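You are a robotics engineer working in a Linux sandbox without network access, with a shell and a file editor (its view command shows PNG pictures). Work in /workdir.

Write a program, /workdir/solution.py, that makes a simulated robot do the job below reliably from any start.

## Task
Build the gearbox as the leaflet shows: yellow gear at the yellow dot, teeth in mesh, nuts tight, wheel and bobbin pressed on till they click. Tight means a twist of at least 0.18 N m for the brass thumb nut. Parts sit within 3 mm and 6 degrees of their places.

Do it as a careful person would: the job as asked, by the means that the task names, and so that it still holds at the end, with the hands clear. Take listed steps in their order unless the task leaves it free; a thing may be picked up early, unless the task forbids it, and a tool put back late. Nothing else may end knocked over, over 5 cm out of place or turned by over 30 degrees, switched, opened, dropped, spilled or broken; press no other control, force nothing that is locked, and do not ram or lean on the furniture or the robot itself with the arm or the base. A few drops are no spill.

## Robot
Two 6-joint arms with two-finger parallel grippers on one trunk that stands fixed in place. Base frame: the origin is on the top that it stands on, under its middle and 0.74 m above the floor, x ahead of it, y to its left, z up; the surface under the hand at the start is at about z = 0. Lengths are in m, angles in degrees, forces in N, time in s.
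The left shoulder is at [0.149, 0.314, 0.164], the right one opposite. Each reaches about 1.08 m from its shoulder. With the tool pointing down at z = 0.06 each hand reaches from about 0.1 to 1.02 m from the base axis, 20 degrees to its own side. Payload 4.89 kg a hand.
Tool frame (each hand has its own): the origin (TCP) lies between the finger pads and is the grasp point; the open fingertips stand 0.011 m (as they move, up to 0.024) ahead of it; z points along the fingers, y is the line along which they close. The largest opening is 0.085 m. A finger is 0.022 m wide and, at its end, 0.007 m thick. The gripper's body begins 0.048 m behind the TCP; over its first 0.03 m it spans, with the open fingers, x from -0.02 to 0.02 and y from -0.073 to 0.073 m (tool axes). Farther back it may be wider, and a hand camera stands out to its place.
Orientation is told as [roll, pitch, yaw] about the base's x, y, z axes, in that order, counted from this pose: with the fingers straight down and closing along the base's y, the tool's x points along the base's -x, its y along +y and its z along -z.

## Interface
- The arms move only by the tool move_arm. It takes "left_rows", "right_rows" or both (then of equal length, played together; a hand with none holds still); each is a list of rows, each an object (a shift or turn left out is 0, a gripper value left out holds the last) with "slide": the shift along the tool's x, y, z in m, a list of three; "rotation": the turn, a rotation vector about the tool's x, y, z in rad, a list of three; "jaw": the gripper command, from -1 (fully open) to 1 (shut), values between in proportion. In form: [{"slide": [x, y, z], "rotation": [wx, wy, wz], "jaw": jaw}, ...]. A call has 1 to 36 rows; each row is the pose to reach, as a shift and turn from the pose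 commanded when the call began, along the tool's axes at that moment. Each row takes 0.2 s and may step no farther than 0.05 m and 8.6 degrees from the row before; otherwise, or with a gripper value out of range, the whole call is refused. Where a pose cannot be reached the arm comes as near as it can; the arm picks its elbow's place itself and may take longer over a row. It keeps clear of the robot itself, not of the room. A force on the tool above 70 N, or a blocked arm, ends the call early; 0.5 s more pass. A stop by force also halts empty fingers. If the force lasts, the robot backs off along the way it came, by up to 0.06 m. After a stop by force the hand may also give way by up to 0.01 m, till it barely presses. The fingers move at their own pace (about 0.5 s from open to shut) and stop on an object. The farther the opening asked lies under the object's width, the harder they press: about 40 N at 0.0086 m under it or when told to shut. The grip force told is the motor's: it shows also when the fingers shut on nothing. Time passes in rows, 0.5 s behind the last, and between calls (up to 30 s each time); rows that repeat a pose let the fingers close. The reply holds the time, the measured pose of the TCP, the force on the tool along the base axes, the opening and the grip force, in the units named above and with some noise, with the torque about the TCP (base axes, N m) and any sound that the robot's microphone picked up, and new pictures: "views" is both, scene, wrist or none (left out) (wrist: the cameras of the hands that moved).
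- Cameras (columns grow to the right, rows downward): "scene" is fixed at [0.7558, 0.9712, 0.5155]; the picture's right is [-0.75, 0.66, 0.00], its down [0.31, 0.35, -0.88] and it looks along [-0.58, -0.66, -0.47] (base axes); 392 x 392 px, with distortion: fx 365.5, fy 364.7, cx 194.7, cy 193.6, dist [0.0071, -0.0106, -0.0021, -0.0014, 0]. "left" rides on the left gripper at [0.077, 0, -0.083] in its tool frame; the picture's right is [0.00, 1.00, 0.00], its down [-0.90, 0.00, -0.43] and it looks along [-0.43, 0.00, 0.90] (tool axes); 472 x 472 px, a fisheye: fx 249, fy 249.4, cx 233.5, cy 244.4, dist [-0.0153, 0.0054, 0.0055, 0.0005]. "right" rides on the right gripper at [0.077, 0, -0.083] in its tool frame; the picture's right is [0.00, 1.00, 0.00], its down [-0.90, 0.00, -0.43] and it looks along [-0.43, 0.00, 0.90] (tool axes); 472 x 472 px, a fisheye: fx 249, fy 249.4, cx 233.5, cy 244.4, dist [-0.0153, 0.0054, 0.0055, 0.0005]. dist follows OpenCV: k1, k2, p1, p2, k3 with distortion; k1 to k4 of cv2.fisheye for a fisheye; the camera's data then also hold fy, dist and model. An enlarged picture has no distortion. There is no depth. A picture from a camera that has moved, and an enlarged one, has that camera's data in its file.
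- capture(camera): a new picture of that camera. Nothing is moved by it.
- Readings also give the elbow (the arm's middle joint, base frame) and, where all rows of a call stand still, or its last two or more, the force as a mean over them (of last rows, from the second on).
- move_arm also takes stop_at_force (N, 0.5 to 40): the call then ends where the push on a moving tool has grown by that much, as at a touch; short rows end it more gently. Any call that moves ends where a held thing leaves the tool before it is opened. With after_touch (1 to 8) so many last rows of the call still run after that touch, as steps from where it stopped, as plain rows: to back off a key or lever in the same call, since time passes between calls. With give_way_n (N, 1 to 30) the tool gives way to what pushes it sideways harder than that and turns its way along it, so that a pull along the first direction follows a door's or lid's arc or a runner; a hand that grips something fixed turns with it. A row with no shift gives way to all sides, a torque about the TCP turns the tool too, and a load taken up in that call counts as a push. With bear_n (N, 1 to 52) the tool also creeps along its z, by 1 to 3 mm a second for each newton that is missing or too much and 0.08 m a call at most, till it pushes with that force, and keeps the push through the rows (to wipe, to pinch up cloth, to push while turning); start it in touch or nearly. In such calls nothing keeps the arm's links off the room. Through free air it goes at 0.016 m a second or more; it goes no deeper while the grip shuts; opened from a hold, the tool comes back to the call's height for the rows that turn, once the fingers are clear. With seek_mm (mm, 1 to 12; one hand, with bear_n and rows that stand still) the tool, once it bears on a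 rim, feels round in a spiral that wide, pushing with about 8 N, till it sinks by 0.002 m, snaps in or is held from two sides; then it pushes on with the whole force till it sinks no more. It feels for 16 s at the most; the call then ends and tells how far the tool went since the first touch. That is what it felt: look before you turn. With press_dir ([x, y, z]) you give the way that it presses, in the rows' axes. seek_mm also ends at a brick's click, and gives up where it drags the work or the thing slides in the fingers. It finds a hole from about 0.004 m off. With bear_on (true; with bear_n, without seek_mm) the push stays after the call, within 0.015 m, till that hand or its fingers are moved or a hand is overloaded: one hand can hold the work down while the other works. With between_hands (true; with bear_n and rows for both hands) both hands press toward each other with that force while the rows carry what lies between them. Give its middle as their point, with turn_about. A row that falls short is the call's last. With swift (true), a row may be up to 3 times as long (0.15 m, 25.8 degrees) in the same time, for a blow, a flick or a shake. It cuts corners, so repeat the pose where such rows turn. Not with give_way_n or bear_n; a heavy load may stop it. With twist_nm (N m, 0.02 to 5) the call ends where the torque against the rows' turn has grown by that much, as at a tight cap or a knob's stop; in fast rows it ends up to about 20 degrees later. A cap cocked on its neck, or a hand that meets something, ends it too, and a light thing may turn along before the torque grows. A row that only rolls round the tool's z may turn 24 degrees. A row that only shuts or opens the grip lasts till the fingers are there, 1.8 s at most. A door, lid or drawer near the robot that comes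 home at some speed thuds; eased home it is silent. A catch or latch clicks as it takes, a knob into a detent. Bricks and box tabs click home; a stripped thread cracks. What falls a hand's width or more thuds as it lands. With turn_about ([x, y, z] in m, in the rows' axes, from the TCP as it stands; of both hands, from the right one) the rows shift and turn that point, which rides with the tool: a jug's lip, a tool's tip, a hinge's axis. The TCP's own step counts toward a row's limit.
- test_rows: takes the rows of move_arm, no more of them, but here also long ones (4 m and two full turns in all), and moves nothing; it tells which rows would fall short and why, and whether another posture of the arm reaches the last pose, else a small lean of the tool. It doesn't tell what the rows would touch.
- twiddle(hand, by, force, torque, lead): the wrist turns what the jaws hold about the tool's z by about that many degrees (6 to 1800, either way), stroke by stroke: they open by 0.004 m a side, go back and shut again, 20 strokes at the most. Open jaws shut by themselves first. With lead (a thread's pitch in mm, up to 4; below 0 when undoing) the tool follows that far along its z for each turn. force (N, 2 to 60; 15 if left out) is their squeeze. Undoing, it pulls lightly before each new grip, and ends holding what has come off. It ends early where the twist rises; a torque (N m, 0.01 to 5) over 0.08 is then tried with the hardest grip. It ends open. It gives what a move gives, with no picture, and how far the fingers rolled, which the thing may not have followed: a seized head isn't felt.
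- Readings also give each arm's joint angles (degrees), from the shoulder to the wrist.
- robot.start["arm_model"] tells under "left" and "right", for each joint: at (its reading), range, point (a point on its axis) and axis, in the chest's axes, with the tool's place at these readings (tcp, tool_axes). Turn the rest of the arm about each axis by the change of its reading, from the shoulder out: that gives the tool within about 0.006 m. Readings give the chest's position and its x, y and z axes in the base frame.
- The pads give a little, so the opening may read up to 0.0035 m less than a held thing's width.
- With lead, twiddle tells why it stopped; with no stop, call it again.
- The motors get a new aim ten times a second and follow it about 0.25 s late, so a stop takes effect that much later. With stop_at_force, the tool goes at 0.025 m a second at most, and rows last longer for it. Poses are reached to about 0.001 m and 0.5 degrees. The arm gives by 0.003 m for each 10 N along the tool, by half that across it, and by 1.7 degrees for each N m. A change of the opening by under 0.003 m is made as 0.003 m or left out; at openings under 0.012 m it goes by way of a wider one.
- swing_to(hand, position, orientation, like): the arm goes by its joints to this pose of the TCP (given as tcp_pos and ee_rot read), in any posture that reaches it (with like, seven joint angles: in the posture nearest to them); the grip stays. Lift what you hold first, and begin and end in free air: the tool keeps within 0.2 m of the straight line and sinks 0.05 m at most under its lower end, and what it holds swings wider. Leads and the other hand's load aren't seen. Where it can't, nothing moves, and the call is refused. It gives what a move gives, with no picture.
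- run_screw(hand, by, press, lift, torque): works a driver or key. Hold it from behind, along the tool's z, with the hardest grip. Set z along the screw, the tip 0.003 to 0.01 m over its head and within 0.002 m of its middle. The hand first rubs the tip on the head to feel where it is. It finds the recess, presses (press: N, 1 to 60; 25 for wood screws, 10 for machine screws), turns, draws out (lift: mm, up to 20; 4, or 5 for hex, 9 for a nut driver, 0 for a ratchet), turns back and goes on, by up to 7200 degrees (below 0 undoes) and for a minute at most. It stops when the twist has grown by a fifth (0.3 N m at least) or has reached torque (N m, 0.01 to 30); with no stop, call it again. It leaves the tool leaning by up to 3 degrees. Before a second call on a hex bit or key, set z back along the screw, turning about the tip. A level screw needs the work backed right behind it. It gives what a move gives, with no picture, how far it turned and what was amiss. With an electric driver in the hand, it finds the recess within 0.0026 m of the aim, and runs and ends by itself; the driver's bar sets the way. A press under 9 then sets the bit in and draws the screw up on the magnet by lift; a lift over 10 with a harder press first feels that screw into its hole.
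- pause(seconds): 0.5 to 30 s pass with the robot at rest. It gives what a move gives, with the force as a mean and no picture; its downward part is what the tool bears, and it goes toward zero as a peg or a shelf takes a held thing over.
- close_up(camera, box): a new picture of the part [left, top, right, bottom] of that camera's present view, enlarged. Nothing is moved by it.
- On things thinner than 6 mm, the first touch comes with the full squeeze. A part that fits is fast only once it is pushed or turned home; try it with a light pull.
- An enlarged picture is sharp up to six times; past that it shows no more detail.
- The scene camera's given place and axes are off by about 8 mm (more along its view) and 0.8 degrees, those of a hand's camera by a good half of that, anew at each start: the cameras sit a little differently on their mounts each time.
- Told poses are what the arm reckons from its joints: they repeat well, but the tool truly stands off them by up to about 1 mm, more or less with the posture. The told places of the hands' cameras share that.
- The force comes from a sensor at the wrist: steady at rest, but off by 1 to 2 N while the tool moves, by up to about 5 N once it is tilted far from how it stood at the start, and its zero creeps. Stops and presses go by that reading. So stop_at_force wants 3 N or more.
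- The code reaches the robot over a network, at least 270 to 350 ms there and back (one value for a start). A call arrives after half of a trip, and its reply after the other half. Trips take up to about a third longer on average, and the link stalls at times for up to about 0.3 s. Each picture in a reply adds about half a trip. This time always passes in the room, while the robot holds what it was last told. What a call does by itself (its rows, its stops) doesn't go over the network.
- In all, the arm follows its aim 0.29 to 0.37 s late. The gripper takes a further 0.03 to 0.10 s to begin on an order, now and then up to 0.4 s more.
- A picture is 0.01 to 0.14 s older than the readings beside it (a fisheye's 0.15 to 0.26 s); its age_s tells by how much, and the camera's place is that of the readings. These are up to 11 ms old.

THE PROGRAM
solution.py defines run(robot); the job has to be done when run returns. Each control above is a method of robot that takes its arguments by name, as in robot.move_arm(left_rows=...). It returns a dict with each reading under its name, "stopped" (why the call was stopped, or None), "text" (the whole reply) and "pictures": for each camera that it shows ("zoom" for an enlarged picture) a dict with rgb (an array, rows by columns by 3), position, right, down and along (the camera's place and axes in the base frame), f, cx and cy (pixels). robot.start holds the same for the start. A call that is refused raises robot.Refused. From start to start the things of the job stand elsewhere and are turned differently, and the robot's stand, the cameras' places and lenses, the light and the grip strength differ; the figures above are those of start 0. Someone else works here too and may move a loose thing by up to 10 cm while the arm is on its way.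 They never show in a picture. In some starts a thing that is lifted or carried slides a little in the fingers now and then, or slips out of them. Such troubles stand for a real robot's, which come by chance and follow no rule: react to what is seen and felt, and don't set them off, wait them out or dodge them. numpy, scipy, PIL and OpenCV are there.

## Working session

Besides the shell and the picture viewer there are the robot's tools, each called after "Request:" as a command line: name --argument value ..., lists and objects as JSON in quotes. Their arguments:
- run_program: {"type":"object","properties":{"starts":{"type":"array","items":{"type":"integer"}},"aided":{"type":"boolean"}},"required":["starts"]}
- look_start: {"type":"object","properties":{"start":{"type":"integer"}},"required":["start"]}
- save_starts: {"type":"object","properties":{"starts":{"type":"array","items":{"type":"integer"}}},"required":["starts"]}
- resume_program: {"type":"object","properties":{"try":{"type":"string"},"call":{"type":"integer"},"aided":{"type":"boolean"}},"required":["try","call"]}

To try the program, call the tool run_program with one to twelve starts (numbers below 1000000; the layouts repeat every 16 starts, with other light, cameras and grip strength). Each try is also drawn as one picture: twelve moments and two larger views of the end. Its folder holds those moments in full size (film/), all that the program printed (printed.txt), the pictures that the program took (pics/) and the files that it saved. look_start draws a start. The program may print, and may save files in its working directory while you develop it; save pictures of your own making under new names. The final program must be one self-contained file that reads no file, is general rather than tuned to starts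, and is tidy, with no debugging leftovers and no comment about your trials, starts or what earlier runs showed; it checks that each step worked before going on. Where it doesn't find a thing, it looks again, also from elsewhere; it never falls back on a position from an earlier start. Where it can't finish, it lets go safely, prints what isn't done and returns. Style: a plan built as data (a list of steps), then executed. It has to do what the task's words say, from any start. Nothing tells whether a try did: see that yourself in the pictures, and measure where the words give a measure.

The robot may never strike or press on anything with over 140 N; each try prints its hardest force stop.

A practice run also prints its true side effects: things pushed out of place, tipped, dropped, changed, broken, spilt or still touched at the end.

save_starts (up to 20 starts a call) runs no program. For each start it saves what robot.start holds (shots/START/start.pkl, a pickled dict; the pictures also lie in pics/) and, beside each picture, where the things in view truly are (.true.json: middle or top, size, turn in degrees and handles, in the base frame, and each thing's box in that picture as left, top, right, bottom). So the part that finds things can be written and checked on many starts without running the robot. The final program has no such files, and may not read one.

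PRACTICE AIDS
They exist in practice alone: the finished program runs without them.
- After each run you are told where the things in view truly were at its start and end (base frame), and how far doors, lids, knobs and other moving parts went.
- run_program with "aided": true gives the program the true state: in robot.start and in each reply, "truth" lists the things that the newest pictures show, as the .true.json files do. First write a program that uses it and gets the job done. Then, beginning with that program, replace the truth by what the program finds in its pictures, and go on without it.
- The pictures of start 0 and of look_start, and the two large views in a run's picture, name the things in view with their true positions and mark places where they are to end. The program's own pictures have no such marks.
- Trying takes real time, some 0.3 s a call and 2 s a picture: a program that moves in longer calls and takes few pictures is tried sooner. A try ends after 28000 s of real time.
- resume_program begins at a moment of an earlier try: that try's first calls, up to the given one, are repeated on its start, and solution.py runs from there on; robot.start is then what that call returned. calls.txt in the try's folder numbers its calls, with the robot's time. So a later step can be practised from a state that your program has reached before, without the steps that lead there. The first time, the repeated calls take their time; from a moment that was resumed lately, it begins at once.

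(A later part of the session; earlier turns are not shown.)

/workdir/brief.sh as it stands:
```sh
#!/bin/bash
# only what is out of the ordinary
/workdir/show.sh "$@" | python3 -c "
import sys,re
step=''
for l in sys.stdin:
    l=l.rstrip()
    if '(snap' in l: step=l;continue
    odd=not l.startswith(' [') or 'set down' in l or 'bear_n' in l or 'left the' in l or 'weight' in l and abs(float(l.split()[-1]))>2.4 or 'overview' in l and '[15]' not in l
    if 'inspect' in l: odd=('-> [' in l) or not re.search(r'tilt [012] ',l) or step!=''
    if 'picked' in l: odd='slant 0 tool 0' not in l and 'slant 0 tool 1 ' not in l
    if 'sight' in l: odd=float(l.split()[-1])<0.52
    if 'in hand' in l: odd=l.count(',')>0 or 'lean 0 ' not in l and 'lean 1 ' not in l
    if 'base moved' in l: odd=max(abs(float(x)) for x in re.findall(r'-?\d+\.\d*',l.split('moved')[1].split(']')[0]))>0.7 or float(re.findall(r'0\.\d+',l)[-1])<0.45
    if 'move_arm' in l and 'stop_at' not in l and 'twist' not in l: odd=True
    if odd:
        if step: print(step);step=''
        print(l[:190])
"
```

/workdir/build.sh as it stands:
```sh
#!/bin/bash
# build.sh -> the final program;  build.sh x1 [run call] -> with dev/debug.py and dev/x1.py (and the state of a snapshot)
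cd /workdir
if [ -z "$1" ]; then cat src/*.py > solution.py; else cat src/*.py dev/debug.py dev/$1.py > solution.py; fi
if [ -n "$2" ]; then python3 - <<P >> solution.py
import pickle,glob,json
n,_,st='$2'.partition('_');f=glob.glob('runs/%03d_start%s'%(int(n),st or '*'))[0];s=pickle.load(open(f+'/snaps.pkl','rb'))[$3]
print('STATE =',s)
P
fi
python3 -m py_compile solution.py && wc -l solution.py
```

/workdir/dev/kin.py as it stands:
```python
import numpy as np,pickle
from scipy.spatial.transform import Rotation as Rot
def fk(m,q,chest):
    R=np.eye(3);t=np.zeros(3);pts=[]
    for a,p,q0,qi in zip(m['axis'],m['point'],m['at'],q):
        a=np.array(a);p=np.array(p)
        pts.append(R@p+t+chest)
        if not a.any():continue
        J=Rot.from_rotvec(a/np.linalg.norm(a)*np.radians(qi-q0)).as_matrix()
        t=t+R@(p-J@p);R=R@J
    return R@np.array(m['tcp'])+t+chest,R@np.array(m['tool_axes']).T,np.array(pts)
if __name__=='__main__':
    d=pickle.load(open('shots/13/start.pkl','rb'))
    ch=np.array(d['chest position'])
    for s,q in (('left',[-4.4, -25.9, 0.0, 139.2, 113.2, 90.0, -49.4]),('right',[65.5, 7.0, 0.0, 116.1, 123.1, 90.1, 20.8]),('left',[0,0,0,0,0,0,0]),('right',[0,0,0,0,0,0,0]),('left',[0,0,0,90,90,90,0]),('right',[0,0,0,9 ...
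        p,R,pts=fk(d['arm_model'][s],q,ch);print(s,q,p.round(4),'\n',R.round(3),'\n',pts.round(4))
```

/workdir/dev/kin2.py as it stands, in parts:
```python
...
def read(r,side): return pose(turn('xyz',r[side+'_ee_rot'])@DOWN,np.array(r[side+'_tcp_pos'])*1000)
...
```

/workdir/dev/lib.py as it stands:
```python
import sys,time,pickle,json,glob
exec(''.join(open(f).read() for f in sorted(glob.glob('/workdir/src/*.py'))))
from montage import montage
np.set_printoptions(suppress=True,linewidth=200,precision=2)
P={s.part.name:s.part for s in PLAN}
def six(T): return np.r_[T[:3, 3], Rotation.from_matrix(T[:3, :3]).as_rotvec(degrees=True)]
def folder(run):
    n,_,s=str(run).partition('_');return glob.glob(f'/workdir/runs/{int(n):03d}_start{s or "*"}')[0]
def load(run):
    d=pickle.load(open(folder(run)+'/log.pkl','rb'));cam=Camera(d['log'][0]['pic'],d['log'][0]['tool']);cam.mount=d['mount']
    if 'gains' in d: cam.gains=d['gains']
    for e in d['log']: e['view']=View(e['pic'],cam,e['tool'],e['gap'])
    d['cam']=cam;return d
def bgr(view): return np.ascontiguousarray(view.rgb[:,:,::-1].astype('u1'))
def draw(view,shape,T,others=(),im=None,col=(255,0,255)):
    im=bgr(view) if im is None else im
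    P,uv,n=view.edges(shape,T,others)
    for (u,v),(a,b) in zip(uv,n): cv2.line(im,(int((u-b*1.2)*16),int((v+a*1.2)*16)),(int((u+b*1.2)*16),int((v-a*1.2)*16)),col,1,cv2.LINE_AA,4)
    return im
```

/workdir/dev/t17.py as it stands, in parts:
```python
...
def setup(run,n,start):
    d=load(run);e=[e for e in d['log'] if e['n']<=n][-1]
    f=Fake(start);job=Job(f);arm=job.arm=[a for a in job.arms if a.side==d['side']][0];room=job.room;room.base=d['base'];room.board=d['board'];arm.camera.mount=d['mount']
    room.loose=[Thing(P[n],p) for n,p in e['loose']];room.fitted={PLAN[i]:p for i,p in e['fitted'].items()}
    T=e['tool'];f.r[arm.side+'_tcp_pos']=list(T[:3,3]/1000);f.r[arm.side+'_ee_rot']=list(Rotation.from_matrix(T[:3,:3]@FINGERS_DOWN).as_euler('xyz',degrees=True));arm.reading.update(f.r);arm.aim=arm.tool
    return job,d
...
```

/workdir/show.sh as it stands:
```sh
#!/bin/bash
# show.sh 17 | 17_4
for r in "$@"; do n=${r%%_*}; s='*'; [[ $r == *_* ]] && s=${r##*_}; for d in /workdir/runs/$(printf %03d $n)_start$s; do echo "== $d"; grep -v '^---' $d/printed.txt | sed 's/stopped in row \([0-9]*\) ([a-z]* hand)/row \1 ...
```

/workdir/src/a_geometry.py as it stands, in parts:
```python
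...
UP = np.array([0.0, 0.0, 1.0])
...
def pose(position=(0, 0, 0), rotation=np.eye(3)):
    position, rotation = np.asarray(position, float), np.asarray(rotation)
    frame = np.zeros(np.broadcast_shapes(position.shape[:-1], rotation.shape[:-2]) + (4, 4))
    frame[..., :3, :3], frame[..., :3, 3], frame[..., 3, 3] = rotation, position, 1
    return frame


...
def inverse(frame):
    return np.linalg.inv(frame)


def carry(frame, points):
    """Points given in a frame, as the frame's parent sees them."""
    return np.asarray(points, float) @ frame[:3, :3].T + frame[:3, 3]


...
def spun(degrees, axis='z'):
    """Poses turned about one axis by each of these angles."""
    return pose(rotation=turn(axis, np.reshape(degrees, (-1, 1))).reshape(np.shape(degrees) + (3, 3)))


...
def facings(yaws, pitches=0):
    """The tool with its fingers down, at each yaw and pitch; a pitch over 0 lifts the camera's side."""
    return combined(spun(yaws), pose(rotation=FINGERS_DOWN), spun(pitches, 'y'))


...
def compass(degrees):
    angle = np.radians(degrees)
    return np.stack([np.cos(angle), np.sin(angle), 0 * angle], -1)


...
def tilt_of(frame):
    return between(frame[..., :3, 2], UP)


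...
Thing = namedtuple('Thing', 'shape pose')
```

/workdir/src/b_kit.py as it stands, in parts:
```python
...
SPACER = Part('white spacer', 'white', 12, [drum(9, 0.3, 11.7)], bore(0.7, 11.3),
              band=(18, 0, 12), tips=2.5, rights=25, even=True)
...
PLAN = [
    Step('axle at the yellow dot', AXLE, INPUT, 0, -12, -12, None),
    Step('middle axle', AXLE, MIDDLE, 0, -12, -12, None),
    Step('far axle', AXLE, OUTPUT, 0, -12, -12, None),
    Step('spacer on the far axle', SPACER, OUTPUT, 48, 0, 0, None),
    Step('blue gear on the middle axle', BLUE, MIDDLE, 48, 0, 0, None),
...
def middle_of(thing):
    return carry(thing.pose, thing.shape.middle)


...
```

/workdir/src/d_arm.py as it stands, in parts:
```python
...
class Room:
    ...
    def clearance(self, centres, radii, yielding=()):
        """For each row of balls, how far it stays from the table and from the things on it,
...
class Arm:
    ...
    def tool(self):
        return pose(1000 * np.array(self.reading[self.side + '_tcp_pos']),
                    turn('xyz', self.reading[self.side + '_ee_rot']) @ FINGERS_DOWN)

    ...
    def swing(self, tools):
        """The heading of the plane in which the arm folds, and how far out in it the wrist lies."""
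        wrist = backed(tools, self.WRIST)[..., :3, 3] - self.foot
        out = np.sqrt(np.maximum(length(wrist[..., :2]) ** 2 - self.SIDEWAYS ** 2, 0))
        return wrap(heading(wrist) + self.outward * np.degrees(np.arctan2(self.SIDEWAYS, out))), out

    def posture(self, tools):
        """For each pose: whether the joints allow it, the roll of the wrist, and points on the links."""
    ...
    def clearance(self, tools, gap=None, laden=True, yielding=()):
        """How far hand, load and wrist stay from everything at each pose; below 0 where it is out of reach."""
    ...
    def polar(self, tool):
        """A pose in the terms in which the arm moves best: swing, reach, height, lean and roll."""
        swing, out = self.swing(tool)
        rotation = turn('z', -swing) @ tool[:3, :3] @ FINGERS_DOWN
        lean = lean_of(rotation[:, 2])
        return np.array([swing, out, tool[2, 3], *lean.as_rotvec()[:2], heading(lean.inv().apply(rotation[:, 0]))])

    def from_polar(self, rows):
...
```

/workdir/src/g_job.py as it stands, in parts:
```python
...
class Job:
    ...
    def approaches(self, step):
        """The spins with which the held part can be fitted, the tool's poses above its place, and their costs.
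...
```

Request:
run_program --starts '[45,36,16,17,19,26,30,25]'

```text
start 45: the program ran to its end; ended at 2061 s after 884 calls; force stops 0; side effects: none; picture: runs/019_start45/film.png
truly, at the start (base frame, m): steel axle middle [0.552, 0.417, 0.048], turned -135.0 degrees; steel axle middle [0.52, 0.385, 0.048], turned -135.0 degrees; steel axle middle [0.488, 0.354, 0.048], turned -135.0 degrees; small yellow gear middle [0.428, 0.4, 0.044], turned -135.0 degrees; blue double gear middle [0.259, 0.082, 0.027], turned -119.0 degrees; white spacer middle [0.1, 0.247, 0.009], turned -136.0 degrees; white spacer middle [0.423, 0.595, 0.006], turned -6.0 degrees; large red gear middle [0.112, 0.098, 0.038], turned -135.0 degrees; teal bridge bar middle [0.357, 0.223, 0.03], turned -135.0 degrees; brass thumb nut middle [0.382, 0.462, 0.022], turned -108.0 degrees; brass thumb nut middle [0.038, 0.212, 0.008], turned 39.0 degrees; black hand wheel middle [0.488, 0.46, 0.023], turned -135.0 degrees; green bobbin middle [0.166, 0.025, 0.029], turned -135.0 degrees; gearbox leaflet middle [0.528, 0.127, 0.133], turned -134.0 degrees; gearbox kit board middle [0.308, 0.272, 0.015], turned -135.0 degrees; gearbox base middle [0.283, 0.297, 0.052], turned -135.0 degrees
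truly, at the end (base frame, m): 
------------------------------------------------------------------------------------------------------------------------------------------------------------------------------------------------------------------------------------------------------------------------------------------------------------------------------------------------------------------------------------------------------------------------------------------------------------------------------------------------------------------------------------------------------------------------------------------------------------------------------------------------------------------------------------------------------------------------------------------------------------------------------------------------------------------------------------------------------------------------------------------------------------------------------------------------------------------------------------------------------------------------------------------------------------------------------------------------------------------------------------------------------------------------------------------------------------------------------------------------------------------------------------------------------------------------------------------------------------------------------------------------------------------------------------------------------------------------------------------------------------------------------------------------------------------------------------------------------------------------------------------------------------------------------------------------------------------------------------------------------------------------------------------------------------------------------------------------------------------------------------------------------------------------------------------------------------------------------------------------------------------------------------------------------------------------------------------------------------------------------------------------------------------------------------------------------------------------------------------------------------------------------------------------------------------------------------------------------------------------------------------------------------------------------------------------------------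---------------------------------------------------------------------------------------------------------------------------------------

start 36: the program ran to its end; ended at 1146 s after 388 calls; force stops 0; side effects: none; picture: runs/019_start36/film.png
truly, at the start (base frame, m): steel axle middle [0.148, -0.014, 0.048], turned -45.0 degrees; steel axle middle [0.18, -0.046, 0.048], turned -45.0 degrees; steel axle middle [0.212, -0.078, 0.048], turned -45.0 degrees; small yellow gear middle [0.166, -0.138, 0.044], turned -45.0 degrees; blue double gear middle [0.488, -0.324, 0.027], turned -150.0 degrees; white spacer middle [0.297, -0.486, 0.006], turned -137.0 degrees; white spacer middle [0.018, -0.163, 0.009], turned 140.0 degrees; large red gear middle [0.468, -0.454, 0.038], turned -45.0 degrees; teal bridge bar middle [0.343, -0.209, 0.03], turned -45.0 degrees; brass thumb nut middle [0.037, -0.188, 0.012], turned -38.0 degrees; brass thumb nut middle [0.355, -0.454, 0.022], turned 20.0 degrees; black hand wheel middle [0.106, -0.078, 0.023], turned -45.0 degrees; green bobbin middle [0.541, -0.399, 0.029], turned -45.0 degrees; gearbox leaflet middle [0.487, -0.088, 0.133], turned -46.0 degrees; gearbox kit board middle [0.293, -0.258, 0.015], turned -45.0 degrees; gearbox base middle [0.269, -0.283, 0.052], turned -45.0 degrees
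truly, at the end (base frame, m): steel axle middle [0.295, -0.309, 0.048], turned -105.0 degrees; steel axle middle [0.263, -0.278, 0.048], turned -91.0 degrees; steel axle middle [0.231, -0.246, 0.048], turned -44.0 degrees; small yellow gear middle [0.232, -0.246, 0.06], turned -70.0 degrees; blue double gear middle [0.264, -0.277, 0.043], turned -157.0 degrees; white spacer middle [0.295, -0.309, 0.036], turned 149.0 degrees; white spacer middle [0.264, -0.278, 0.062], turned 60.0 degrees; large red gear middle [0.295, -0.31, 0.066], turned -27.0 degrees; teal bridge bar middle [0.269, -0.283, 0.073], turned -45.0 degrees; brass thumb nut middle [0.339, -0.353, 0.085], turned 84.0 degrees; brass thumb nut middle [0.198, -0.212, 0.085], turned 29.0 degrees; black hand wheel middle [0.232, -0.246, 0.088], turned -76.0 degrees; green bobbin middle [0.295, -0.31, 0.094], turned -44.0 degrees; gearbox base middle [0.268, -0.283, 0.052], turned -45.0 degrees
------------------------------------------------------------------------------------------------------------------------------------------------------------------------------------------------------------------------------------------------------------------------------------------------------------------------------------------------------------------------------------------------------------------------------------------------------------------------------------------------------------------------------------------------------------------------------------------------------------------------------------------------------------------------------------------------------------------------------------------------------------------------------------------------------------------------------------------------------------------------------------------------------------------------------------------------------------------------------------------------------------------------------------------------------------------------------------------------------------------------------------------------------------------------------------------------------------------------------------------------------------------------------------------------------------------------------------------------------------------------------------------------------------------------------------------------------------------------------------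---------------------------------------------------------------------------------------------------------------------------------------------------------------------------------------------------------------------------------------------------------------------------------------------------------------------------------------------------------------------------------------------------------------------------------------------------------------------------------------------------------------------------------------------------------------------------------------------------------------------------------------------------------------------------------------------------------------------------------------------------------------------------------------------------------------------------------------------------------------------------------------------------------------------------------------------------------------------------------------------------------------------------------------------------------------------------------------------------------------

start 16: the simulator could not run this start; take another

start 17: the simulator could not run this start; take another

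start 19: the program ran to its end; ended at 1107 s after 385 calls; force stops 0; side effects: none; picture: runs/019_start19/film.png
truly, at the start (base frame, m): steel axle middle [0.148, -0.014, 0.048], turned -45.0 degrees; steel axle middle [0.18, -0.046, 0.048], turned -45.0 degrees; steel axle middle [0.212, -0.078, 0.048], turned -45.0 degrees; small yellow gear middle [0.166, -0.138, 0.044], turned -45.0 degrees; blue double gear middle [0.463, -0.35, 0.027], turned -45.0 degrees; white spacer middle [0.289, -0.476, 0.006], turned 52.0 degrees; white spacer middle [0.063, -0.161, 0.02], turned -148.0 degrees; large red gear middle [0.426, -0.469, 0.038], turned -108.0 degrees; teal bridge bar middle [0.343, -0.209, 0.03], turned -45.0 degrees; brass thumb nut middle [0.115, -0.203, 0.022], turned 82.0 degrees; brass thumb nut middle [0.32, -0.455, 0.012], turned -107.0 degrees; black hand wheel middle [0.106, -0.078, 0.023], turned -45.0 degrees; green bobbin middle [0.541, -0.399, 0.029], turned -45.0 degrees; gearbox leaflet middle [0.535, -0.118, 0.133], turned -43.0 degrees; gearbox kit board middle [0.293, -0.258, 0.015], turned -45.0 degrees; gearbox base middle [0.269, -0.283, 0.052], turned -45.0 degrees
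truly, at the end (base frame, m): steel axle middle [0.232, -0.246, 0.048], turned -45.0 degrees; steel axle middle [0.295, -0.309, 0.048], turned -91.0 degrees; steel axle middle [0.263, -0.278, 0.048], turned -4.0 degrees; small yellow gear middle [0.232, -0.246, 0.06], turned -81.0 degrees; blue double gear middle [0.263, -0.278, 0.043], turned -45.0 degrees; white spacer middle [0.296, -0.309, 0.036], turned -9.0 degrees; white spacer middle [0.263, -0.278, 0.062], turned 123.0 degrees; large red gear middle [0.296, -0.309, 0.066], turned -81.0 degrees; teal bridge bar middle [0.269, -0.283, 0.073], turned -45.0 degrees; brass thumb nut middle [0.198, -0.212, 0.085], turned -28.0 degrees; brass thumb nut middle [0.339, -0.354, 0.085], turned -173.0 degrees; black hand wheel middle [0.232, -0.246, 0.088], turned -76.0 degrees; green bobbin middle [0.296, -0.309, 0.094], turned -45.0 degrees; gearbox base middle [0.269, -0.283, 0.052], turned -45.0 degrees
----------------------------------------------------------------------------------------------------------------------------------------------------------------------------------------------------------------------------------------------------------------------------------------------------------------------------------------------------------------------------------------------------------------------------------------------------------------------------------------------------------------------------------------------------------------------------------------------------------------------------------------------------------------------------------------------------------------------------------------------------------------------------------------------------------------------------------------------------------------------------------------------------------------------------------------------------------------------------------------------------------------------------------------------------------------------------------------------------------------------------------------------------------------------------------------------------------------------------------------------------------------------------------------------------------------------------------------------------------------------------------------------------------------------------------------------------------------------------------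-----------------------------------------------------------------------------------------------------------------------------------------------------------------------------------------------------------------------------------------------------------------------------------------------------------------------------------------------------------------------------------------------------------------------------------------------------------------------------------------------------------------------------------------------------------------------------------------------------------------------------------------------------------------------------------------------------------------------------------------------------------------------------------------------------------------------------------------------------------------------------------------------------------------------------------------------------------------------------------------------------------------------------------------------------------------------------------------------------------------

start 26: the program ran to its end; ended at 968 s after 333 calls; force stops 0; side effects: none; picture: runs/019_start26/film.png
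truly, at the start (base frame, m): steel axle middle [0.148, -0.014, 0.048], turned -45.0 degrees; steel axle middle [0.18, -0.046, 0.048], turned -45.0 degrees; steel axle middle [0.212, -0.078, 0.048], turned -45.0 degrees; small yellow gear middle [0.166, -0.138, 0.044], turned -45.0 degrees; blue double gear middle [0.463, -0.35, 0.027], turned -45.0 degrees; white spacer middle [0.4, -0.385, 0.02], turned -45.0 degrees; white spacer middle [0.059, -0.156, 0.02], turned 128.0 degrees; large red gear middle [0.515, -0.512, 0.03], turned -39.0 degrees; teal bridge bar middle [0.343, -0.209, 0.03], turned -45.0 degrees; brass thumb nut middle [0.05, -0.238, 0.008], turned 133.0 degrees; brass thumb nut middle [0.369, -0.461, 0.022], turned -25.0 degrees; black hand wheel middle [0.106, -0.078, 0.023], turned -45.0 degrees; green bobbin middle [0.541, -0.399, 0.029], turned -45.0 degrees; gearbox leaflet middle [0.57, -0.151, 0.133], turned -55.0 degrees; gearbox kit board middle [0.293, -0.258, 0.015], turned -45.0 degrees; gearbox base middle [0.269, -0.283, 0.052], turned -45.0 degrees
truly, at the end (base frame, m): steel axle middle [0.296, -0.309, 0.048], turned -105.0 degrees; steel axle middle [0.232, -0.245, 0.048], turned -105.0 degrees; steel axle middle [0.264, -0.277, 0.048], turned -75.0 degrees; small yellow gear middle [0.232, -0.246, 0.06], turned -81.0 degrees; blue double gear middle [0.264, -0.278, 0.043], turned -45.0 degrees; white spacer middle [0.295, -0.309, 0.036], turned -31.0 degrees; white spacer middle [0.264, -0.278, 0.062], turned 83.0 degrees; large red gear middle [0.296, -0.309, 0.066], turned -27.0 degrees; teal bridge bar middle [0.269, -0.283, 0.073], turned -45.0 degrees; brass thumb nut middle [0.34, -0.353, 0.085], turned -55.0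 degrees; brass thumb nut middle [0.198, -0.212, 0.085], turned -12.0 degrees; black hand wheel middle [0.232, -0.246, 0.088], turned -75.0 degrees; green bobbin middle [0.296, -0.309, 0.094], turned -45.0 degrees; gearbox base middle [0.269, -0.282, 0.052], turned -45.0 degrees
--------------------------------------------------------------------------------------------------------------------------------------------------------------------------------------------------------------------------------------------------------------------------------------------------------------------------------------------------------------------------------------------------------------------------------------------------------------------------------------------------------------------------------------------------------------------------------------------------------------------------------------------------------------------------------------------------------------------------------------------------------------------------------------------------------------------------------------------------------------------------------------------------------------------------------------------------------------------------------------------------------------------------------------------------------------------------------------------------------------------------------------------------------------------------------------------------------------------------------------------------------------------------------------------------------------------------------------------------------------------------------------------------------------------------------------------------------------------------------------------------------------------------------------------------------------------------------------------------------------------------------------------------------------------------------------------------------------------------------------------------------------------------------------------------------------------------------------------------------------------------------------------------------------------------------------------------------------------------------------------------------------------------------------------------------------------------------------------------------------------------------------------------------------------------------------------------------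-------------------------------------------------------------------------------------------------------------------------------------------------------------------------------------------------------------------------------------------------------------------------------------------------------------------------------------------------------------------------------------------

start 30: the program ran to its end; ended at 1402 s after 565 calls; force stops 0; side effects: none; picture: runs/019_start30/film.png
truly, at the start (base frame, m): steel axle middle [0.148, -0.014, 0.048], turned -45.0 degrees; steel axle middle [0.18, -0.046, 0.048], turned -45.0 degrees; steel axle middle [0.212, -0.078, 0.048], turned -45.0 degrees; small yellow gear middle [0.166, -0.138, 0.044], turned -45.0 degrees; blue double gear middle [0.463, -0.35, 0.027], turned -45.0 degrees; white spacer middle [0.365, -0.519, 0.006], turned -9.0 degrees; white spacer middle [0.023, -0.139, 0.02], turned -175.0 degrees; large red gear middle [0.503, -0.519, 0.031], turned 48.0 degrees; teal bridge bar middle [0.343, -0.209, 0.03], turned -45.0 degrees; brass thumb nut middle [0.117, -0.198, 0.022], turned 122.0 degrees; brass thumb nut middle [0.305, -0.49, 0.008], turned 158.0 degrees; black hand wheel middle [0.106, -0.078, 0.023], turned -45.0 degrees; green bobbin middle [0.541, -0.399, 0.029], turned -45.0 degrees; gearbox leaflet middle [0.442, -0.022, 0.133], turned -45.0 degrees; gearbox base middle [0.269, -0.283, 0.052], turned -45.0 degrees; gearbox kit board middle [0.293, -0.258, 0.015], turned -45.0 degrees
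truly, at the end (base frame, m): steel axle middle [0.259, -0.279, 0.048], turned -79.0 degrees; steel axle middle [0.227, -0.247, 0.048], turned -46.0 degrees; small yellow gear middle [0.227, -0.247, 0.06], turned -45.0 degrees; blue double gear middle [0.259, -0.278, 0.043], turned -44.0 degrees; white spacer middle [0.291, -0.31, 0.036], turned 66.0 degrees; large red gear middle [0.291, -0.31, 0.066], turned 63.0 degrees; teal bridge bar middle [0.264, -0.284, 0.073], turned -45.0 degrees; brass thumb nut middle [0.193, -0.213, 0.085], turned 157.0 degrees; brass thumb nut middle [0.322, -0.57, 0.008], turned -128.0 degrees; black hand wheel middle [0.102, -0.079, 0.023], turned -45.0 degrees; green bobbin middle [0.537, -0.401, 0.029], turned -45.0 degrees; gearbox base middle [0.264, -0.284, 0.052], turned -45.0 degrees
-----------------------------------------------------------------------------------------------------------------------------------------------------------------------------------------------------------------------------------------------------------------------------------------------------------------------------------------------------------------------------------------------------------------------------------------------------------------------------------------------------------------------------------------------------------------------------------------------------------------------------------------------------------------------------------------------------------------------------------------------------------------------------------------------------------------------------------------------------------------------------------------------------------------------------------------------------------------------------------------------------------------------------------------------------------------------------------------------------------------------------------------------------------------------------------------------------------------------------------------------------------------------------------------------------------------------------------------------------------------------------------------------------------------------------------------------------------------------------------------------------------------------------------------------------------------------------------------------------------------------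----------------------------------------------------------------------------------------------------------------------------------------------------------------------------------------------------------------------------------------------------------------------------------------------------------------------------------------------------------------------------------------------------------------------------------------------------------------------------------------------------------------------------------------------------------------------------------------------------------------------------------------------------------------------------------------------------------------------------------------------------------------------------------------------------------------------------------------------------------------------------------------------------------------------------------------------------------------------------

start 25: the program ran to its end; ended at 1046 s after 345 calls; force stops 0; side effects: none; picture: runs/019_start25/film.png
truly, at the start (base frame, m): steel axle middle [0.552, 0.417, 0.048], turned -135.0 degrees; steel axle middle [0.52, 0.385, 0.048], turned -135.0 degrees; steel axle middle [0.488, 0.354, 0.048], turned -135.0 degrees; small yellow gear middle [0.428, 0.4, 0.044], turned -135.0 degrees; blue double gear middle [0.216, 0.103, 0.027], turned -135.0 degrees; white spacer middle [0.1, 0.262, 0.006], turned -169.0 degrees; white spacer middle [0.431, 0.582, 0.006], turned -78.0 degrees; large red gear middle [0.112, 0.098, 0.038], turned -135.0 degrees; teal bridge bar middle [0.357, 0.223, 0.03], turned -135.0 degrees; brass thumb nut middle [0.397, 0.435, 0.022], turned 91.0 degrees; brass thumb nut middle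 [0.057, 0.194, 0.01], turned -103.0 degrees; black hand wheel middle [0.488, 0.46, 0.023], turned -135.0 degrees; green bobbin middle [0.166, 0.025, 0.029], turned -135.0 degrees; gearbox leaflet middle [0.421, 0.029, 0.133], turned -138.0 degrees; gearbox base middle [0.283, 0.297, 0.052], turned -135.0 degrees; gearbox kit board middle [0.308, 0.272, 0.015], turned -135.0 degrees
truly, at the end (base frame, m): steel axle middle [0.256, 0.271, 0.048], turned -147.0 degrees; steel axle middle [0.288, 0.302, 0.048], turned -166.0 degrees; small yellow gear middle [0.32, 0.334, 0.06], turned -171.0 degrees; blue double gear middle [0.288, 0.302, 0.043], turned -135.0 degrees; white spacer middle [0.257, 0.271, 0.036], turned 161.0 degrees; white spacer middle [0.288, 0.302, 0.062], turned -124.0 degrees; large red gear middle [0.257, 0.271, 0.066], turned -81.0 degrees; teal bridge bar middle [0.283, 0.297, 0.073], turned -135.0 degrees; brass thumb nut middle [0.354, 0.367, 0.085], turned 32.0 degrees; brass thumb nut middle [0.212, 0.227, 0.085], turned 14.0 degrees; black hand wheel middle [0.32, 0.334, 0.088], turned -166.0 degrees; green bobbin middle [0.257, 0.271, 0.094], turned -135.0 degrees; gearbox base middle [0.283, 0.297, 0.052], turned -135.0 degrees; gearbox kit board middle [0.308, 0.272, 0.015], turned -135.0 degrees
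------------------------------------------------------------------------------------------------------------------------------------------------------------------------------------------------------------------------------------------------------------------------------------------------------------------------------------------------------------------------------------------------------------------------------------------------------------------------------------------------------------------------------------------------------------------------------------------------------------------------------------------------------------------------------------------------------------------------------------------------------------------------------------------------------------------------------------------------------------------------------------------------------------------------------------------------------------------------------------------------------------------------------------------------------------------------------------------------------------------------------------------------------------------------------------------------------------------------------------------------------------------------------------------------------------------------------------------------------------------------------------------------------------------------------------------------------------------------------------------------------------------------------------------------------------------------------------------------------------------------------------------------------------------------------------------------------------------------------------------------------------------------------------------------------------------------------------------------------------------------------------------------------------------------------------------------------------------------------------------------------------------------------------------------------------------------------------------------------------------------------------------------------------------------------------------------------------------------------------------------------------------------------------------------------------------------------------------------------------------------------------------------------------------------------------------------------------------------------------------------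---------------------------------------------------------------------------------------------------
```

```bash
cd /workdir; ./brief.sh 19_45 | head -60; ./brief.sh 19_30 | head -70
```

```text
== /workdir/runs/019_start45
 [16] overview (20, 90)
 [51] inspect [ 38. 211.] brass thumb nut -> brass thumb nut [ 37.3 211.7 7.8] tilt 180 [0.7]
 [73] overview (-120, 0)
 [78] overview (-40, 180)
axle at the yellow dot (snap 83, t 160)
axle at the yellow dot: there is no free way to where the hand is needed
spacer on the far axle (snap 128, t 576)
 [128] overview (20, 90)
 [142] inspect [ 96. 249.] white spacer -> white spacer [100. 247.2 8.6] tilt 89 [0.25, 0.74]
 [153] set down
 [168] set down
 [183] set down
 [198] set down
 [213] set down
 [228] set down
spacer on the far axle: no good grip on the white spacer was found
 [245] set down
 [260] set down
 [275] set down
 [290] set down
 [305] set down
 [320] set down
spacer on the far axle: no good grip on the white spacer was found
 [337] set down
 [352] set down
 [367] set down
 [382] set down
 [397] set down
 [412] set down
spacer on the far axle: no good grip on the white spacer was found
 [429] set down
 [444] set down
 [459] set down
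 [474] set down
 [489] set down
 [504] set down
spacer on the far axle: no good grip on the white spacer was found
 [521] set down
 [536] set down
 [551] set down
 [566] set down
 [581] set down
 [596] set down
spacer on the far axle: no good grip on the white spacer was found
 [613] set down
 [628] set down
 [643] set down
 [658] set down
 [673] set down
 [688] set down
spacer on the far axle: no good grip on the white spacer was found
 [705] set down
 [720] set down
 [735] set down
 [750] set down
 [765] set down
 [780] set down
spacer on the far axle: no good grip on the white spacer was found
 [797] set down
== /workdir/runs/019_start30
 [33] inspect [ 499. -515.] large red gear -> large red gear [ 503.1 -518.1 32.3] tilt 16 [0.21, 0.61]
 [54] inspect [ 304. -489.] brass thumb nut -> brass thumb nut [ 304.2 -490.2 5.6] tilt 6 [0.37, 0.58]
 [58] inspect [148. -14.] steel axle -> [0.37, 0.32]
 [62] inspect [179. -45.] steel axle -> [0.3, 0.37]
 [72] inspect [105. -77.] steel axle -> [0.12, 0.16]
 [76] inspect [ 18. -143.] steel axle -> [0.23, 0.3]
 [81] inspect [ 365. -517.] steel axle -> [0.12, 0.26]
 [85] inspect [ 408. -340.] steel axle -> [0.02, 0.07]
 [97] overview (-120, 0)
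axle at the yellow dot (snap 116, t 290)
 [124] in hand: tool 0 lean 14 shift [ 5. -0.4 5.1] turn [-0. 13.7 -0. ] [0.5, 0.65, 0.47, 0.49, 0.5]
 [130] sight [-0.2 0.1 8.1] spin -0 support 0.33
 [132] sight [-0.4 0.2 8.7] spin -0 support 0.20
 [135] sight [ 0.3 -0.3 -2.4] spin -0 support 0.09
axle at the yellow dot: the steel axle is not in its place
 [141] base moved [0.1 0.1 0. ] [0.34, 0.34]
 [143] sight [-0.5 0.8 4.3] spin -0 support 0.14
 [145] sight [-0.1 0.6 3.3] spin 0 support 0.09
 [147] sight [ 0.3 0.1 -3.9] spin -0 support 0.05
 [151] inspect [ 232. -245.] steel axle -> steel axle [ 226.9 -239.7 55.1] tilt 13 [0.14, 0.69]
 [157] picked steel axle slant 0 tool 13 middle [ 0.4 -0.2 32.6] gap 9.9
middle axle (snap 164, t 389)
 [175] sight [-0.1 -0.5 2.9] spin 0 support 0.49
 [176] move_arm {'bear_n': 13} {'stopped': None} gap 9.9 tool [-6.2 -0.6 53.4]
 [178] move_arm {'bear_n': 9, 'seek_mm': 2.5} {'stopped': None} gap 9.9 tool [-7.8 -0.2 52.1]
 [180] move_arm {'bear_n': 9, 'seek_mm': 5} {'stopped': None} gap 9.7 tool [-7.7 -7. 50.9]
middle axle: the steel axle does not go on
 [182] weight 2.5
 [189] base moved [-2. -4.4 -0.3] [0.16, 0.43]
blue gear on the middle axle (snap 223, t 538)
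blue gear on the middle axle: the blue double gear is no longer where it was seen
red gear in mesh on the far axle (snap 244, t 579)
red gear in mesh on the far axle: the large red gear is no longer where it was seen
 [252] inspect [ 503. -518.] large red gear -> large red gear [ 502.2 -520.8 31.1] tilt 15 [0.5, 0.6]
 [258] picked large red gear slant 0 tool 15 middle [ 0.5 0.2 25.8] gap 17.2
yellow gear in mesh at the yellow dot (snap 265, t 628)
yellow gear in mesh at the yellow dot: the small yellow gear is no longer where it was seen
spacer on the blue gear (snap 286, t 667)
spacer on the blue gear: the white spacer is no longer where it was seen
bridge bar on the posts (snap 307, t 706)
bridge bar on the posts: the teal bridge bar is no longer where it was seen
nut tight at the yellow dot (snap 328, t 750)
nut tight at the yellow dot: the brass thumb nut is no longer where it was seen
 [342] picked brass thumb nut slant 10 tool 10 middle [-6.6 0.1 19.8] gap 26.0
 [342] set down
far nut tight (snap 384, t 1007)
 [391] picked brass thumb nut slant 0 tool 6 middle [-5.8 -0.4 21.3] gap 25.3
far nut tight: the brass thumb nut came to no rest
far nut tight: the brass thumb nut came to no rest
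 [416] set down
 [418] in hand: tool 0 lean 2 shift [-0.1 0. 0.4] turn [-0.1 0.3 -0. ] [0.6]
 [425] inspect [ 322. -569.] brass thumb nut -> brass thumb nut [ 321.2 -569.9 6.3] tilt 8 [0.59, 0.59]
 [431] picked brass thumb nut slant 0 tool 8 middle [-5.8 -0.2 21.1] gap 26.0
 [433] in hand: tool 0 lean 3 shift [-0.5 0.7 -0. ] turn [ 0.1 -2.8 0. ] [0.55]
far nut tight: the brass thumb nut is not in its place
 [450] base moved [0.1 0.1 0.2] [0.38, 0.38]
far nut tight: the brass thumb nut came to no rest
 [473] set down
 [482] inspect [ 322. -568.] brass thumb nut -> brass thumb nut [ 320.8 -569.9 5.7] tilt 7 [0.59, 0.59]
 [488] picked brass thumb nut slant 0 tool 7 middle [-5.7 0.3 20.9] gap 25.5
 [490] in hand: tool 0 lean 3 shift [-0.5 -0. 0.1] turn [ 0.2 -2.5 -0. ] [0.57]
 [494] move_arm {'bear_n': 13} {'stopped': None} gap 25.5 tool [105.5 1.2 87.2]
 [496] move_arm {'bear_n': 9, 'seek_mm': 2.5} {'stopped': 'row 6: it sank and bears again, or is held from two sides'} gap 25.5 tool [106.4 0.1 73.8]
far nut tight: the brass thumb nut came to no rest
 [507] in hand: tool 3 lean 2 shift [-0.2 0. 0.5] turn [0.1 1.4 0. ] [0.59]
far nut tight: the brass thumb nut is not in its place
far nut tight: the brass thumb nut came to no rest
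far nut tight: the brass thumb nut came to no rest
Stopped: gave up after 8 tries
```

```bash
cd /workdir && ./brief.sh 19_36 19_19 19_26 19_25
```

```text
== /workdir/runs/019_start36
 [50] inspect [ 35. -192.] brass thumb nut -> brass thumb nut [ 37.6 -188.5 13.1] tilt 88 [0.35, 0.69]
 [76] inspect [ 14. -167.] white spacer -> white spacer [ 17.6 -163.2 9.5] tilt 89 [0.34, 0.71]
 [82] inspect [ 295. -488.] white spacer -> [0.02, 0.03]
 [86] inspect [ 206. -261.] white spacer -> [0.15, 0.32]
 [86] overview (-120, 0)
spacer on the far axle (snap 140, t 325)
 [146] picked white spacer slant 15 tool 15 middle [-3.6 0.3 21.6] gap 18.1
spacer on the blue gear (snap 192, t 430)
spacer on the blue gear: the fingers met something on their way to the white spacer
 [202] inspect [ 18. -163.] white spacer -> white spacer [ 18. -162.9 9.1] tilt 89 [0.34, 0.73]
 [209] picked white spacer slant 85 tool 4 middle [-3.1 -0.3 22.6] gap 17.5
 [209] set down
 [211] in hand: tool 60 lean 25 shift [-0.9 0.2 0.3] turn [0. 0.2 0. ] [0.81]
far nut tight (snap 276, t 744)
 [282] picked brass thumb nut slant 100 tool 12 middle [-2.5 -0.1 20.7] gap 25.9
 [282] set down
 [284] in hand: tool 55 lean 46 shift [-0. 0.2 -0.1] turn [-0. -1.2 -0. ] [0.77]
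bobbin clicked onto the red gear (snap 323, t 994)
 [335] move_arm {'bear_n': 13} {'stopped': None} gap 37.3 tool [39.1 0.2 74.4]
hand wheel clicked onto the yellow gear (snap 353, t 1055)
 [364] sight [-0.3 -0.3 10.6] spin -0 support 0.28
 [365] move_arm {'bear_n': 13} {'stopped': None} gap 33.5 tool [-51.6 0.7 83.9]
 [367] move_arm {'bear_n': 9, 'seek_mm': 2.5} {'stopped': None} gap 33.5 tool [-54.2 -1.5 76.3]
 [376] base moved [-0.9 -0.8 0.1] [0.59, 0.59]
The gearbox is built.
== /workdir/runs/019_start19
 [49] inspect [ 319. -457.] brass thumb nut -> brass thumb nut [ 320.6 -455. 11.5] tilt 61 [0.36, 0.73]
axle at the yellow dot (snap 83, t 193)
axle at the yellow dot: there is no free way to where the hand is needed
middle axle (snap 102, t 244)
middle axle: the steel axle is no longer where it was seen
 [123] sight [-0.1 -0. 14.6] spin 0 support 0.41
 [124] move_arm {'bear_n': 13} {'stopped': None} gap 9.9 tool [-7.7 1. 46.3]
middle axle: the steel axle came to no rest
 [126] weight -5.6
 [133] set down
spacer on the far axle (snap 169, t 378)
 [176] picked white spacer slant 10 tool 10 middle [-6.6 0.4 21.3] gap 17.2
spacer on the blue gear (snap 222, t 484)
 [228] picked white spacer slant 5 tool 5 middle [-6.3 0.3 21.3] gap 17.9
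nut tight at the yellow dot (snap 248, t 535)
 [254] picked brass thumb nut slant 10 tool 10 middle [ 5.6 -0.3 20.5] gap 24.7
 [254] set down
 [256] in hand: tool 10 lean 2 shift [-4. 0.6 6. ] turn [-0. -2.1 0. ] [0.4, 0.75, 0.74, 0.72, 0.72]
far nut tight (snap 296, t 780)
 [303] picked brass thumb nut slant 65 tool 4 middle [-4.7 -0. 22.4] gap 26.0
 [303] set down
 [305] in hand: tool 55 lean 12 shift [-0.4 0.1 -0.2] turn [ 0. -1.9 -0. ] [0.67]
hand wheel clicked onto the yellow gear (snap 363, t 1062)
The gearbox is built.
== /workdir/runs/019_start26
 [33] inspect [ 511. -510.] large red gear -> large red gear [ 514.9 -512.5 30.7] tilt 15 [0.26, 0.61]
 [50] inspect [ 51. -238.] brass thumb nut -> brass thumb nut [ 50.3 -238. 7.8] tilt 180 [0.75]
red gear in mesh on the far axle (snap 144, t 307)
 [150] picked large red gear slant 0 tool 15 middle [ 0.4 0.6 25.5] gap 18.0
far nut tight (snap 228, t 608)
 [234] picked brass thumb nut slant 130 tool 50 middle [-4.1 0.3 20.7] gap 24.9
 [234] set down
 [237] in hand: tool 40 lean 90 shift [ 0.1 -0. 0.1] turn [ 0.1 0.2 -0. ] [0.74]
 [244] inspect [ -74. -173.] brass thumb nut -> brass thumb nut [ -71.8 -175.5 12.7] tilt 90 [0.36, 0.72]
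 [250] picked brass thumb nut slant 55 tool 35 middle [ 1.6 0.1 22.5] gap 26.1
 [250] set down
 [253] in hand: tool 45 lean 10 shift [ 0. 0.8 -0.1] turn [-0.1 -0.2 -0. ] [0.73]
hand wheel clicked onto the yellow gear (snap 311, t 924)
The gearbox is built.
== /workdir/runs/019_start25
 [54] inspect [ 56. 195.] brass thumb nut -> brass thumb nut [ 57.2 194.4 10.5] tilt 43 [0.33, 0.79]
axle at the yellow dot (snap 79, t 181)
 [87] in hand: tool 0 lean 10 shift [ 7.2 -0.4 0.8] turn [0.8 9.7 0.1] [0.46, 0.51, 0.4, 0.42, 0.35]
 [90] sight [-0. 0. 14.5] spin 0 support 0.24
 [91] move_arm {'bear_n': 13} {'stopped': None} gap 9.9 tool [-49.4 0.2 61.4]
 [93] move_arm {'bear_n': 9, 'seek_mm': 2.5} {'stopped': 'row 6: it sank and bears again, or is held from two sides'} gap 9.9 tool [-49.6 0.9 49.3]
far axle (snap 117, t 263)
 [125] in hand: tool 0 lean 8 shift [ 0.9 -0.6 12.9] turn [0.4 7.4 0. ] [0.48, 0.53, 0.45, 0.48, 0.44]
spacer on the far axle (snap 131, t 288)
 [137] picked white spacer slant 25 tool 25 middle [ 6.6 0.2 21.3] gap 17.5
bridge bar on the posts (snap 196, t 416)
 [207] sight [-0.3 0.4 0.7] spin -0 support 0.45
nut tight at the yellow dot (snap 210, t 440)
 [240] base moved [ 1.1 -0.6 -0.1] [0.54, 0.54]
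far nut tight (snap 242, t 657)
 [249] picked brass thumb nut slant 55 tool 11 middle [-4.8 0.1 20.8] gap 26.1
 [249] set down
far nut tight: there is no free way to where the hand is needed
 [251] set down
 [254] in hand: tool 45 lean 10 shift [-0.4 0.1 0.2] turn [-0. -0.4 -0. ] [0.71]
hand wheel clicked onto the yellow gear (snap 312, t 977)
 [323] sight [ 0.7 -0. 12.2] spin 0 support 0.22
 [324] move_arm {'bear_n': 13} {'stopped': None} gap 33.7 tool [-53.1 0. 74.5]
The gearbox is built.
```

```bash
cd /workdir && ./show.sh 19_45 | sed -n '12,44p' | cut -c1-200; python3 - <<'E'
exec(open('dev/t17.py').read().split("if __name__=='__main__':\n  for a")[0])
job,d=setup('19_45',78,13);arm=job.arm
print(arm.polar(arm.tool),arm.posture(arm.tool[None])[:2],arm.clearance(arm.tool[None]))
job,d=setup('19_45',156,13);arm=job.arm;print([(e['n'],e['load'] and e['load'][0]) for e in d['log'] if 140<e['n']<170])
print([(t.shape.name,carry(inverse(job.room.base),middle_of(t)).round().tolist()) for t in job.room.loose])
e=[e for e in d['log'] if e['n']>150 and e['load']][0];arm.load=Thing(SPACER,e['load'][1]);arm.reading['left_finger_gap']=.018
s,t,c=job.approaches(PLAN[3]);print(c.round(),180-tilt_of(arm.load.pose),arm.clearance(t).round())
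E
```

```text
 [63] inspect [520. 386.] steel axle -> steel axle [520. 385.4 47.8] tilt 0 [0.67]
 [67] inspect [488. 354.] steel axle -> steel axle [488.1 353.5 47.8] tilt 0 [0.55]
 [71] inspect [488. 460.] black hand wheel -> black hand wheel [488. 459.8 22.8] tilt 0 [0.69]
 [73] overview (-120, 0)
 [78] overview (-40, 180)
axle at the yellow dot (snap 83, t 160)
axle at the yellow dot: there is no free way to where the hand is needed
 [89] inspect [488. 354.] steel axle -> steel axle [488.2 353.9 47.8] tilt 0 [0.66]
 [95] picked steel axle slant 0 tool 0 middle [ 0.3 -0.5 32.6] gap 10.1
 [97] in hand: tool 0 lean 1 shift [-0.7 0.7 0.1] turn [ 0.3 -0.3 0. ] [0.68]
 [99] lowered [-0.5 -0. -0.2]
 [102] sight [ 0.2 -0.1 -2.4] spin -0 support 0.73
middle axle (snap 102, t 530)
 [108] picked steel axle slant 0 tool 0 middle [-0.2 -0. 32.8] gap 10.1
 [110] in hand: tool 0 lean 1 shift [-0.2 0.1 0.1] turn [ 0.7 -0.3 0. ] [0.65]
 [112] lowered [-0.7 0.2 -0.1]
 [115] sight [ 0.1 0.2 -2. ] spin -0 support 0.77
far axle (snap 115, t 552)
 [121] picked steel axle slant 0 tool 0 middle [-0.1 0.6 31.8] gap 10.1
 [123] in hand: tool 0 lean 1 shift [-0.4 -0.5 0. ] turn [ 0.4 -0.1 -0. ] [0.7]
 [125] lowered [-0.4 0.5 -0. ]
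 [128] sight [ 0.2 0.4 -1.3] spin -0 support 0.77
spacer on the far axle (snap 128, t 576)
 [128] overview (20, 90)
 [142] inspect [ 96. 249.] white spacer -> white spacer [100. 247.2 8.6] tilt 89 [0.25, 0.74]
 [147] inspect [421. 596.] white spacer -> white spacer [423. 595.1 5.8] tilt 0 [0.91]
 [153] picked white spacer slant 0 tool 0 middle [-0.2 0.4 20.6] gap 17.3
 [153] set down
 [155] in hand: tool 0 lean 1 shift [-0.5 -0.3 0.2] turn [-0.1 -0.6 0. ] [0.63]
 [162] inspect [364. 612.] white spacer -> white spacer [364.3 612. 5.8] tilt 0 [0.93]
 [168] picked white spacer slant 0 tool 0 middle [ 0. -0.1 20.7] gap 17.3
 [168] set down
 [170] in hand: tool 0 lean 1 shift [-0.2 0.2 0.1] turn [-0.1 -1.1 0. ] [0.73]
[-51.01 174.83  97.7    0.19   0.07 -68.99] (array([False]), array([-68.59])) [-100.]
[(142, None), (145, None), (147, None), (149, None), (155, 'white spacer'), (160, None), (162, None), (164, None)]
[('teal bridge bar', [0.0, 105.0, 0.0]), ('large red gear', [262.0, 20.0, 8.0]), ('blue double gear', [169.0, 135.0, -3.0]), ('green bobbin', [275.0, 110.0, -1.0]), ('small yellow gear', [-175.0, 30.0, 14.0]), ('brass thumb nut', [234.0, -114.0, -22.0]), ('brass thumb nut', [-187.0, -47.0, -8.0]), ('black hand wheel', [-260.0, 30.0, -7.0]), ('white spacer', [164.0, -95.0, -21.0])]
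[inf inf inf inf inf inf inf inf inf inf inf inf inf inf inf inf inf inf inf inf inf inf inf inf] 0.22360670692927442 [  13.   13. -100. -100.   13.   13.   13.   13.   13.   13.   13.   13.   13.   13.   13.   13.   13.   13.   13.   13.   13.   13.   13.   13.]
```

```bash
cd /workdir && python3 - <<'E'
import pickle,numpy as np
s=pickle.load(open('shots/13/start.pkl','rb'));m=s['arm_model']['left']
print({k:(v if k in('at','range') else None) for k,v in m.items()})
E
grep -n "span\|bend" dev/x[1-5].py dev/kin.py dev/e[1-4].py | head -20; for r in 3 4 5 6 7; do echo "== $r"; grep -i "short\|itself\|range\|limit" runs/00${r}_*/printed.txt | cut -c1-260 | head -8; done
```

```text
{'at': [-73.32, -10.19, 0.0, 103.12, 92.9, 90.02, -73.32], 'range': [[-170.0, 170.0], [-95.0, 112.0], [0.0, 0.0], [2.0, 164.0], [-66.0, 273.0], [-170.0, 170.0], [-175.0, 175.0]], 'point': None, 'axis': None, 'slides': None, 'tcp': None, 'tool_axes': None}
== 3
== 4
== 5
== 6
TEST [0.2 0.4 0.1] [0. 0. 0.] {'stopped': None, 'text': "left hand would fall short: row 7, 8 (row 7: the arm would meet the robot's body; short by 0.021 m and 0.0 degrees; no clear posture reaches the last pose from here; it does with the tool turned by [0.0,
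TEST [0.2 0.4 0.1] [  0.   0. 170.] {'stopped': None, 'text': "left hand would fall short: row 17, 18, 19, 20, 21, 22 (row 17: the arm would meet the robot's body; short by 0.014 m and 8.0 degrees; no clear posture reaches the last pose from here; it does with
TEST [0.26 0.42 0.03] [ 0.  0. 90.] {'stopped': None, 'text': "left hand would fall short: row 11, 12 (row 11: the arm would meet the robot's body; short by 0.009 m and 3.0 degrees; no clear posture reaches the last pose from here; it does with the tool turned
TEST [1.1  0.42 0.03] [0. 0. 0.] {'stopped': None, 'text': 'left hand would fall short: row 15, 16, 17, 18 (row 15: joint 3 at its end (1 is at the shoulder); short by 0.019 m and 0.0 degrees; no clear posture reaches the last pose from here)', 'left hand woul
== 7grep: runs/003_*/printed.txt: No such file or directory
```

```bash
cd /workdir && cat > dev/x6.py <<'E'
def run(robot):
    job = Job(robot); rng = np.random.default_rng(1); out = []
    for k in range(900):
        arm = job.arms[k % 2]
        tilt = rng.choice([0, 0, rng.uniform(0, 65), rng.uniform(0, 65)])
        p = arm.foot * [1, 1, 0] + rng.uniform(120, 290) * compass(-arm.outward * rng.uniform(-60, 110)) + rng.uniform(25, 160) * UP
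        T = pose(p) @ facings(rng.uniform(0, 360), tilt * rng.choice([-1, 1]))[0]
        if rng.random() < 0.3: T = T @ spun(rng.uniform(0, 360))
        if arm.swing(T)[1] < 20 or abs(arm.posture(T[None])[1][0]) > 160: continue
        a, b = arm.polar(arm.tool), arm.polar(T); c = b.copy(); c[1] = max(b[1], 400); c[2] = 300; e = c.copy(); e[2] = b[2] + 30
        rows = arm.from_polar(np.r_[np.linspace(a, c, 7)[1:], np.linspace(c, e, 3)[1:], np.linspace(e, b, 4)[1:]])
        steps = inverse(arm.tool) @ rows
        rows = [{'slide': list(s[:3, 3] / 1000), 'rotation': list(Rotation.from_matrix(s[:3, :3]).as_rotvec())} for s in steps]
        try: r = robot.test_rows(**{arm.side + '_rows': rows})
        except robot.Refused as x: out.append((arm.side, T, 'refused ' + str(x))); continue
        out.append((arm.side, T, r['text']))
    pickle.dump(out, open('reach.pkl', 'wb')); print('-' * 2600)
E
./build.sh x6
```

```text
1746 solution.py
```

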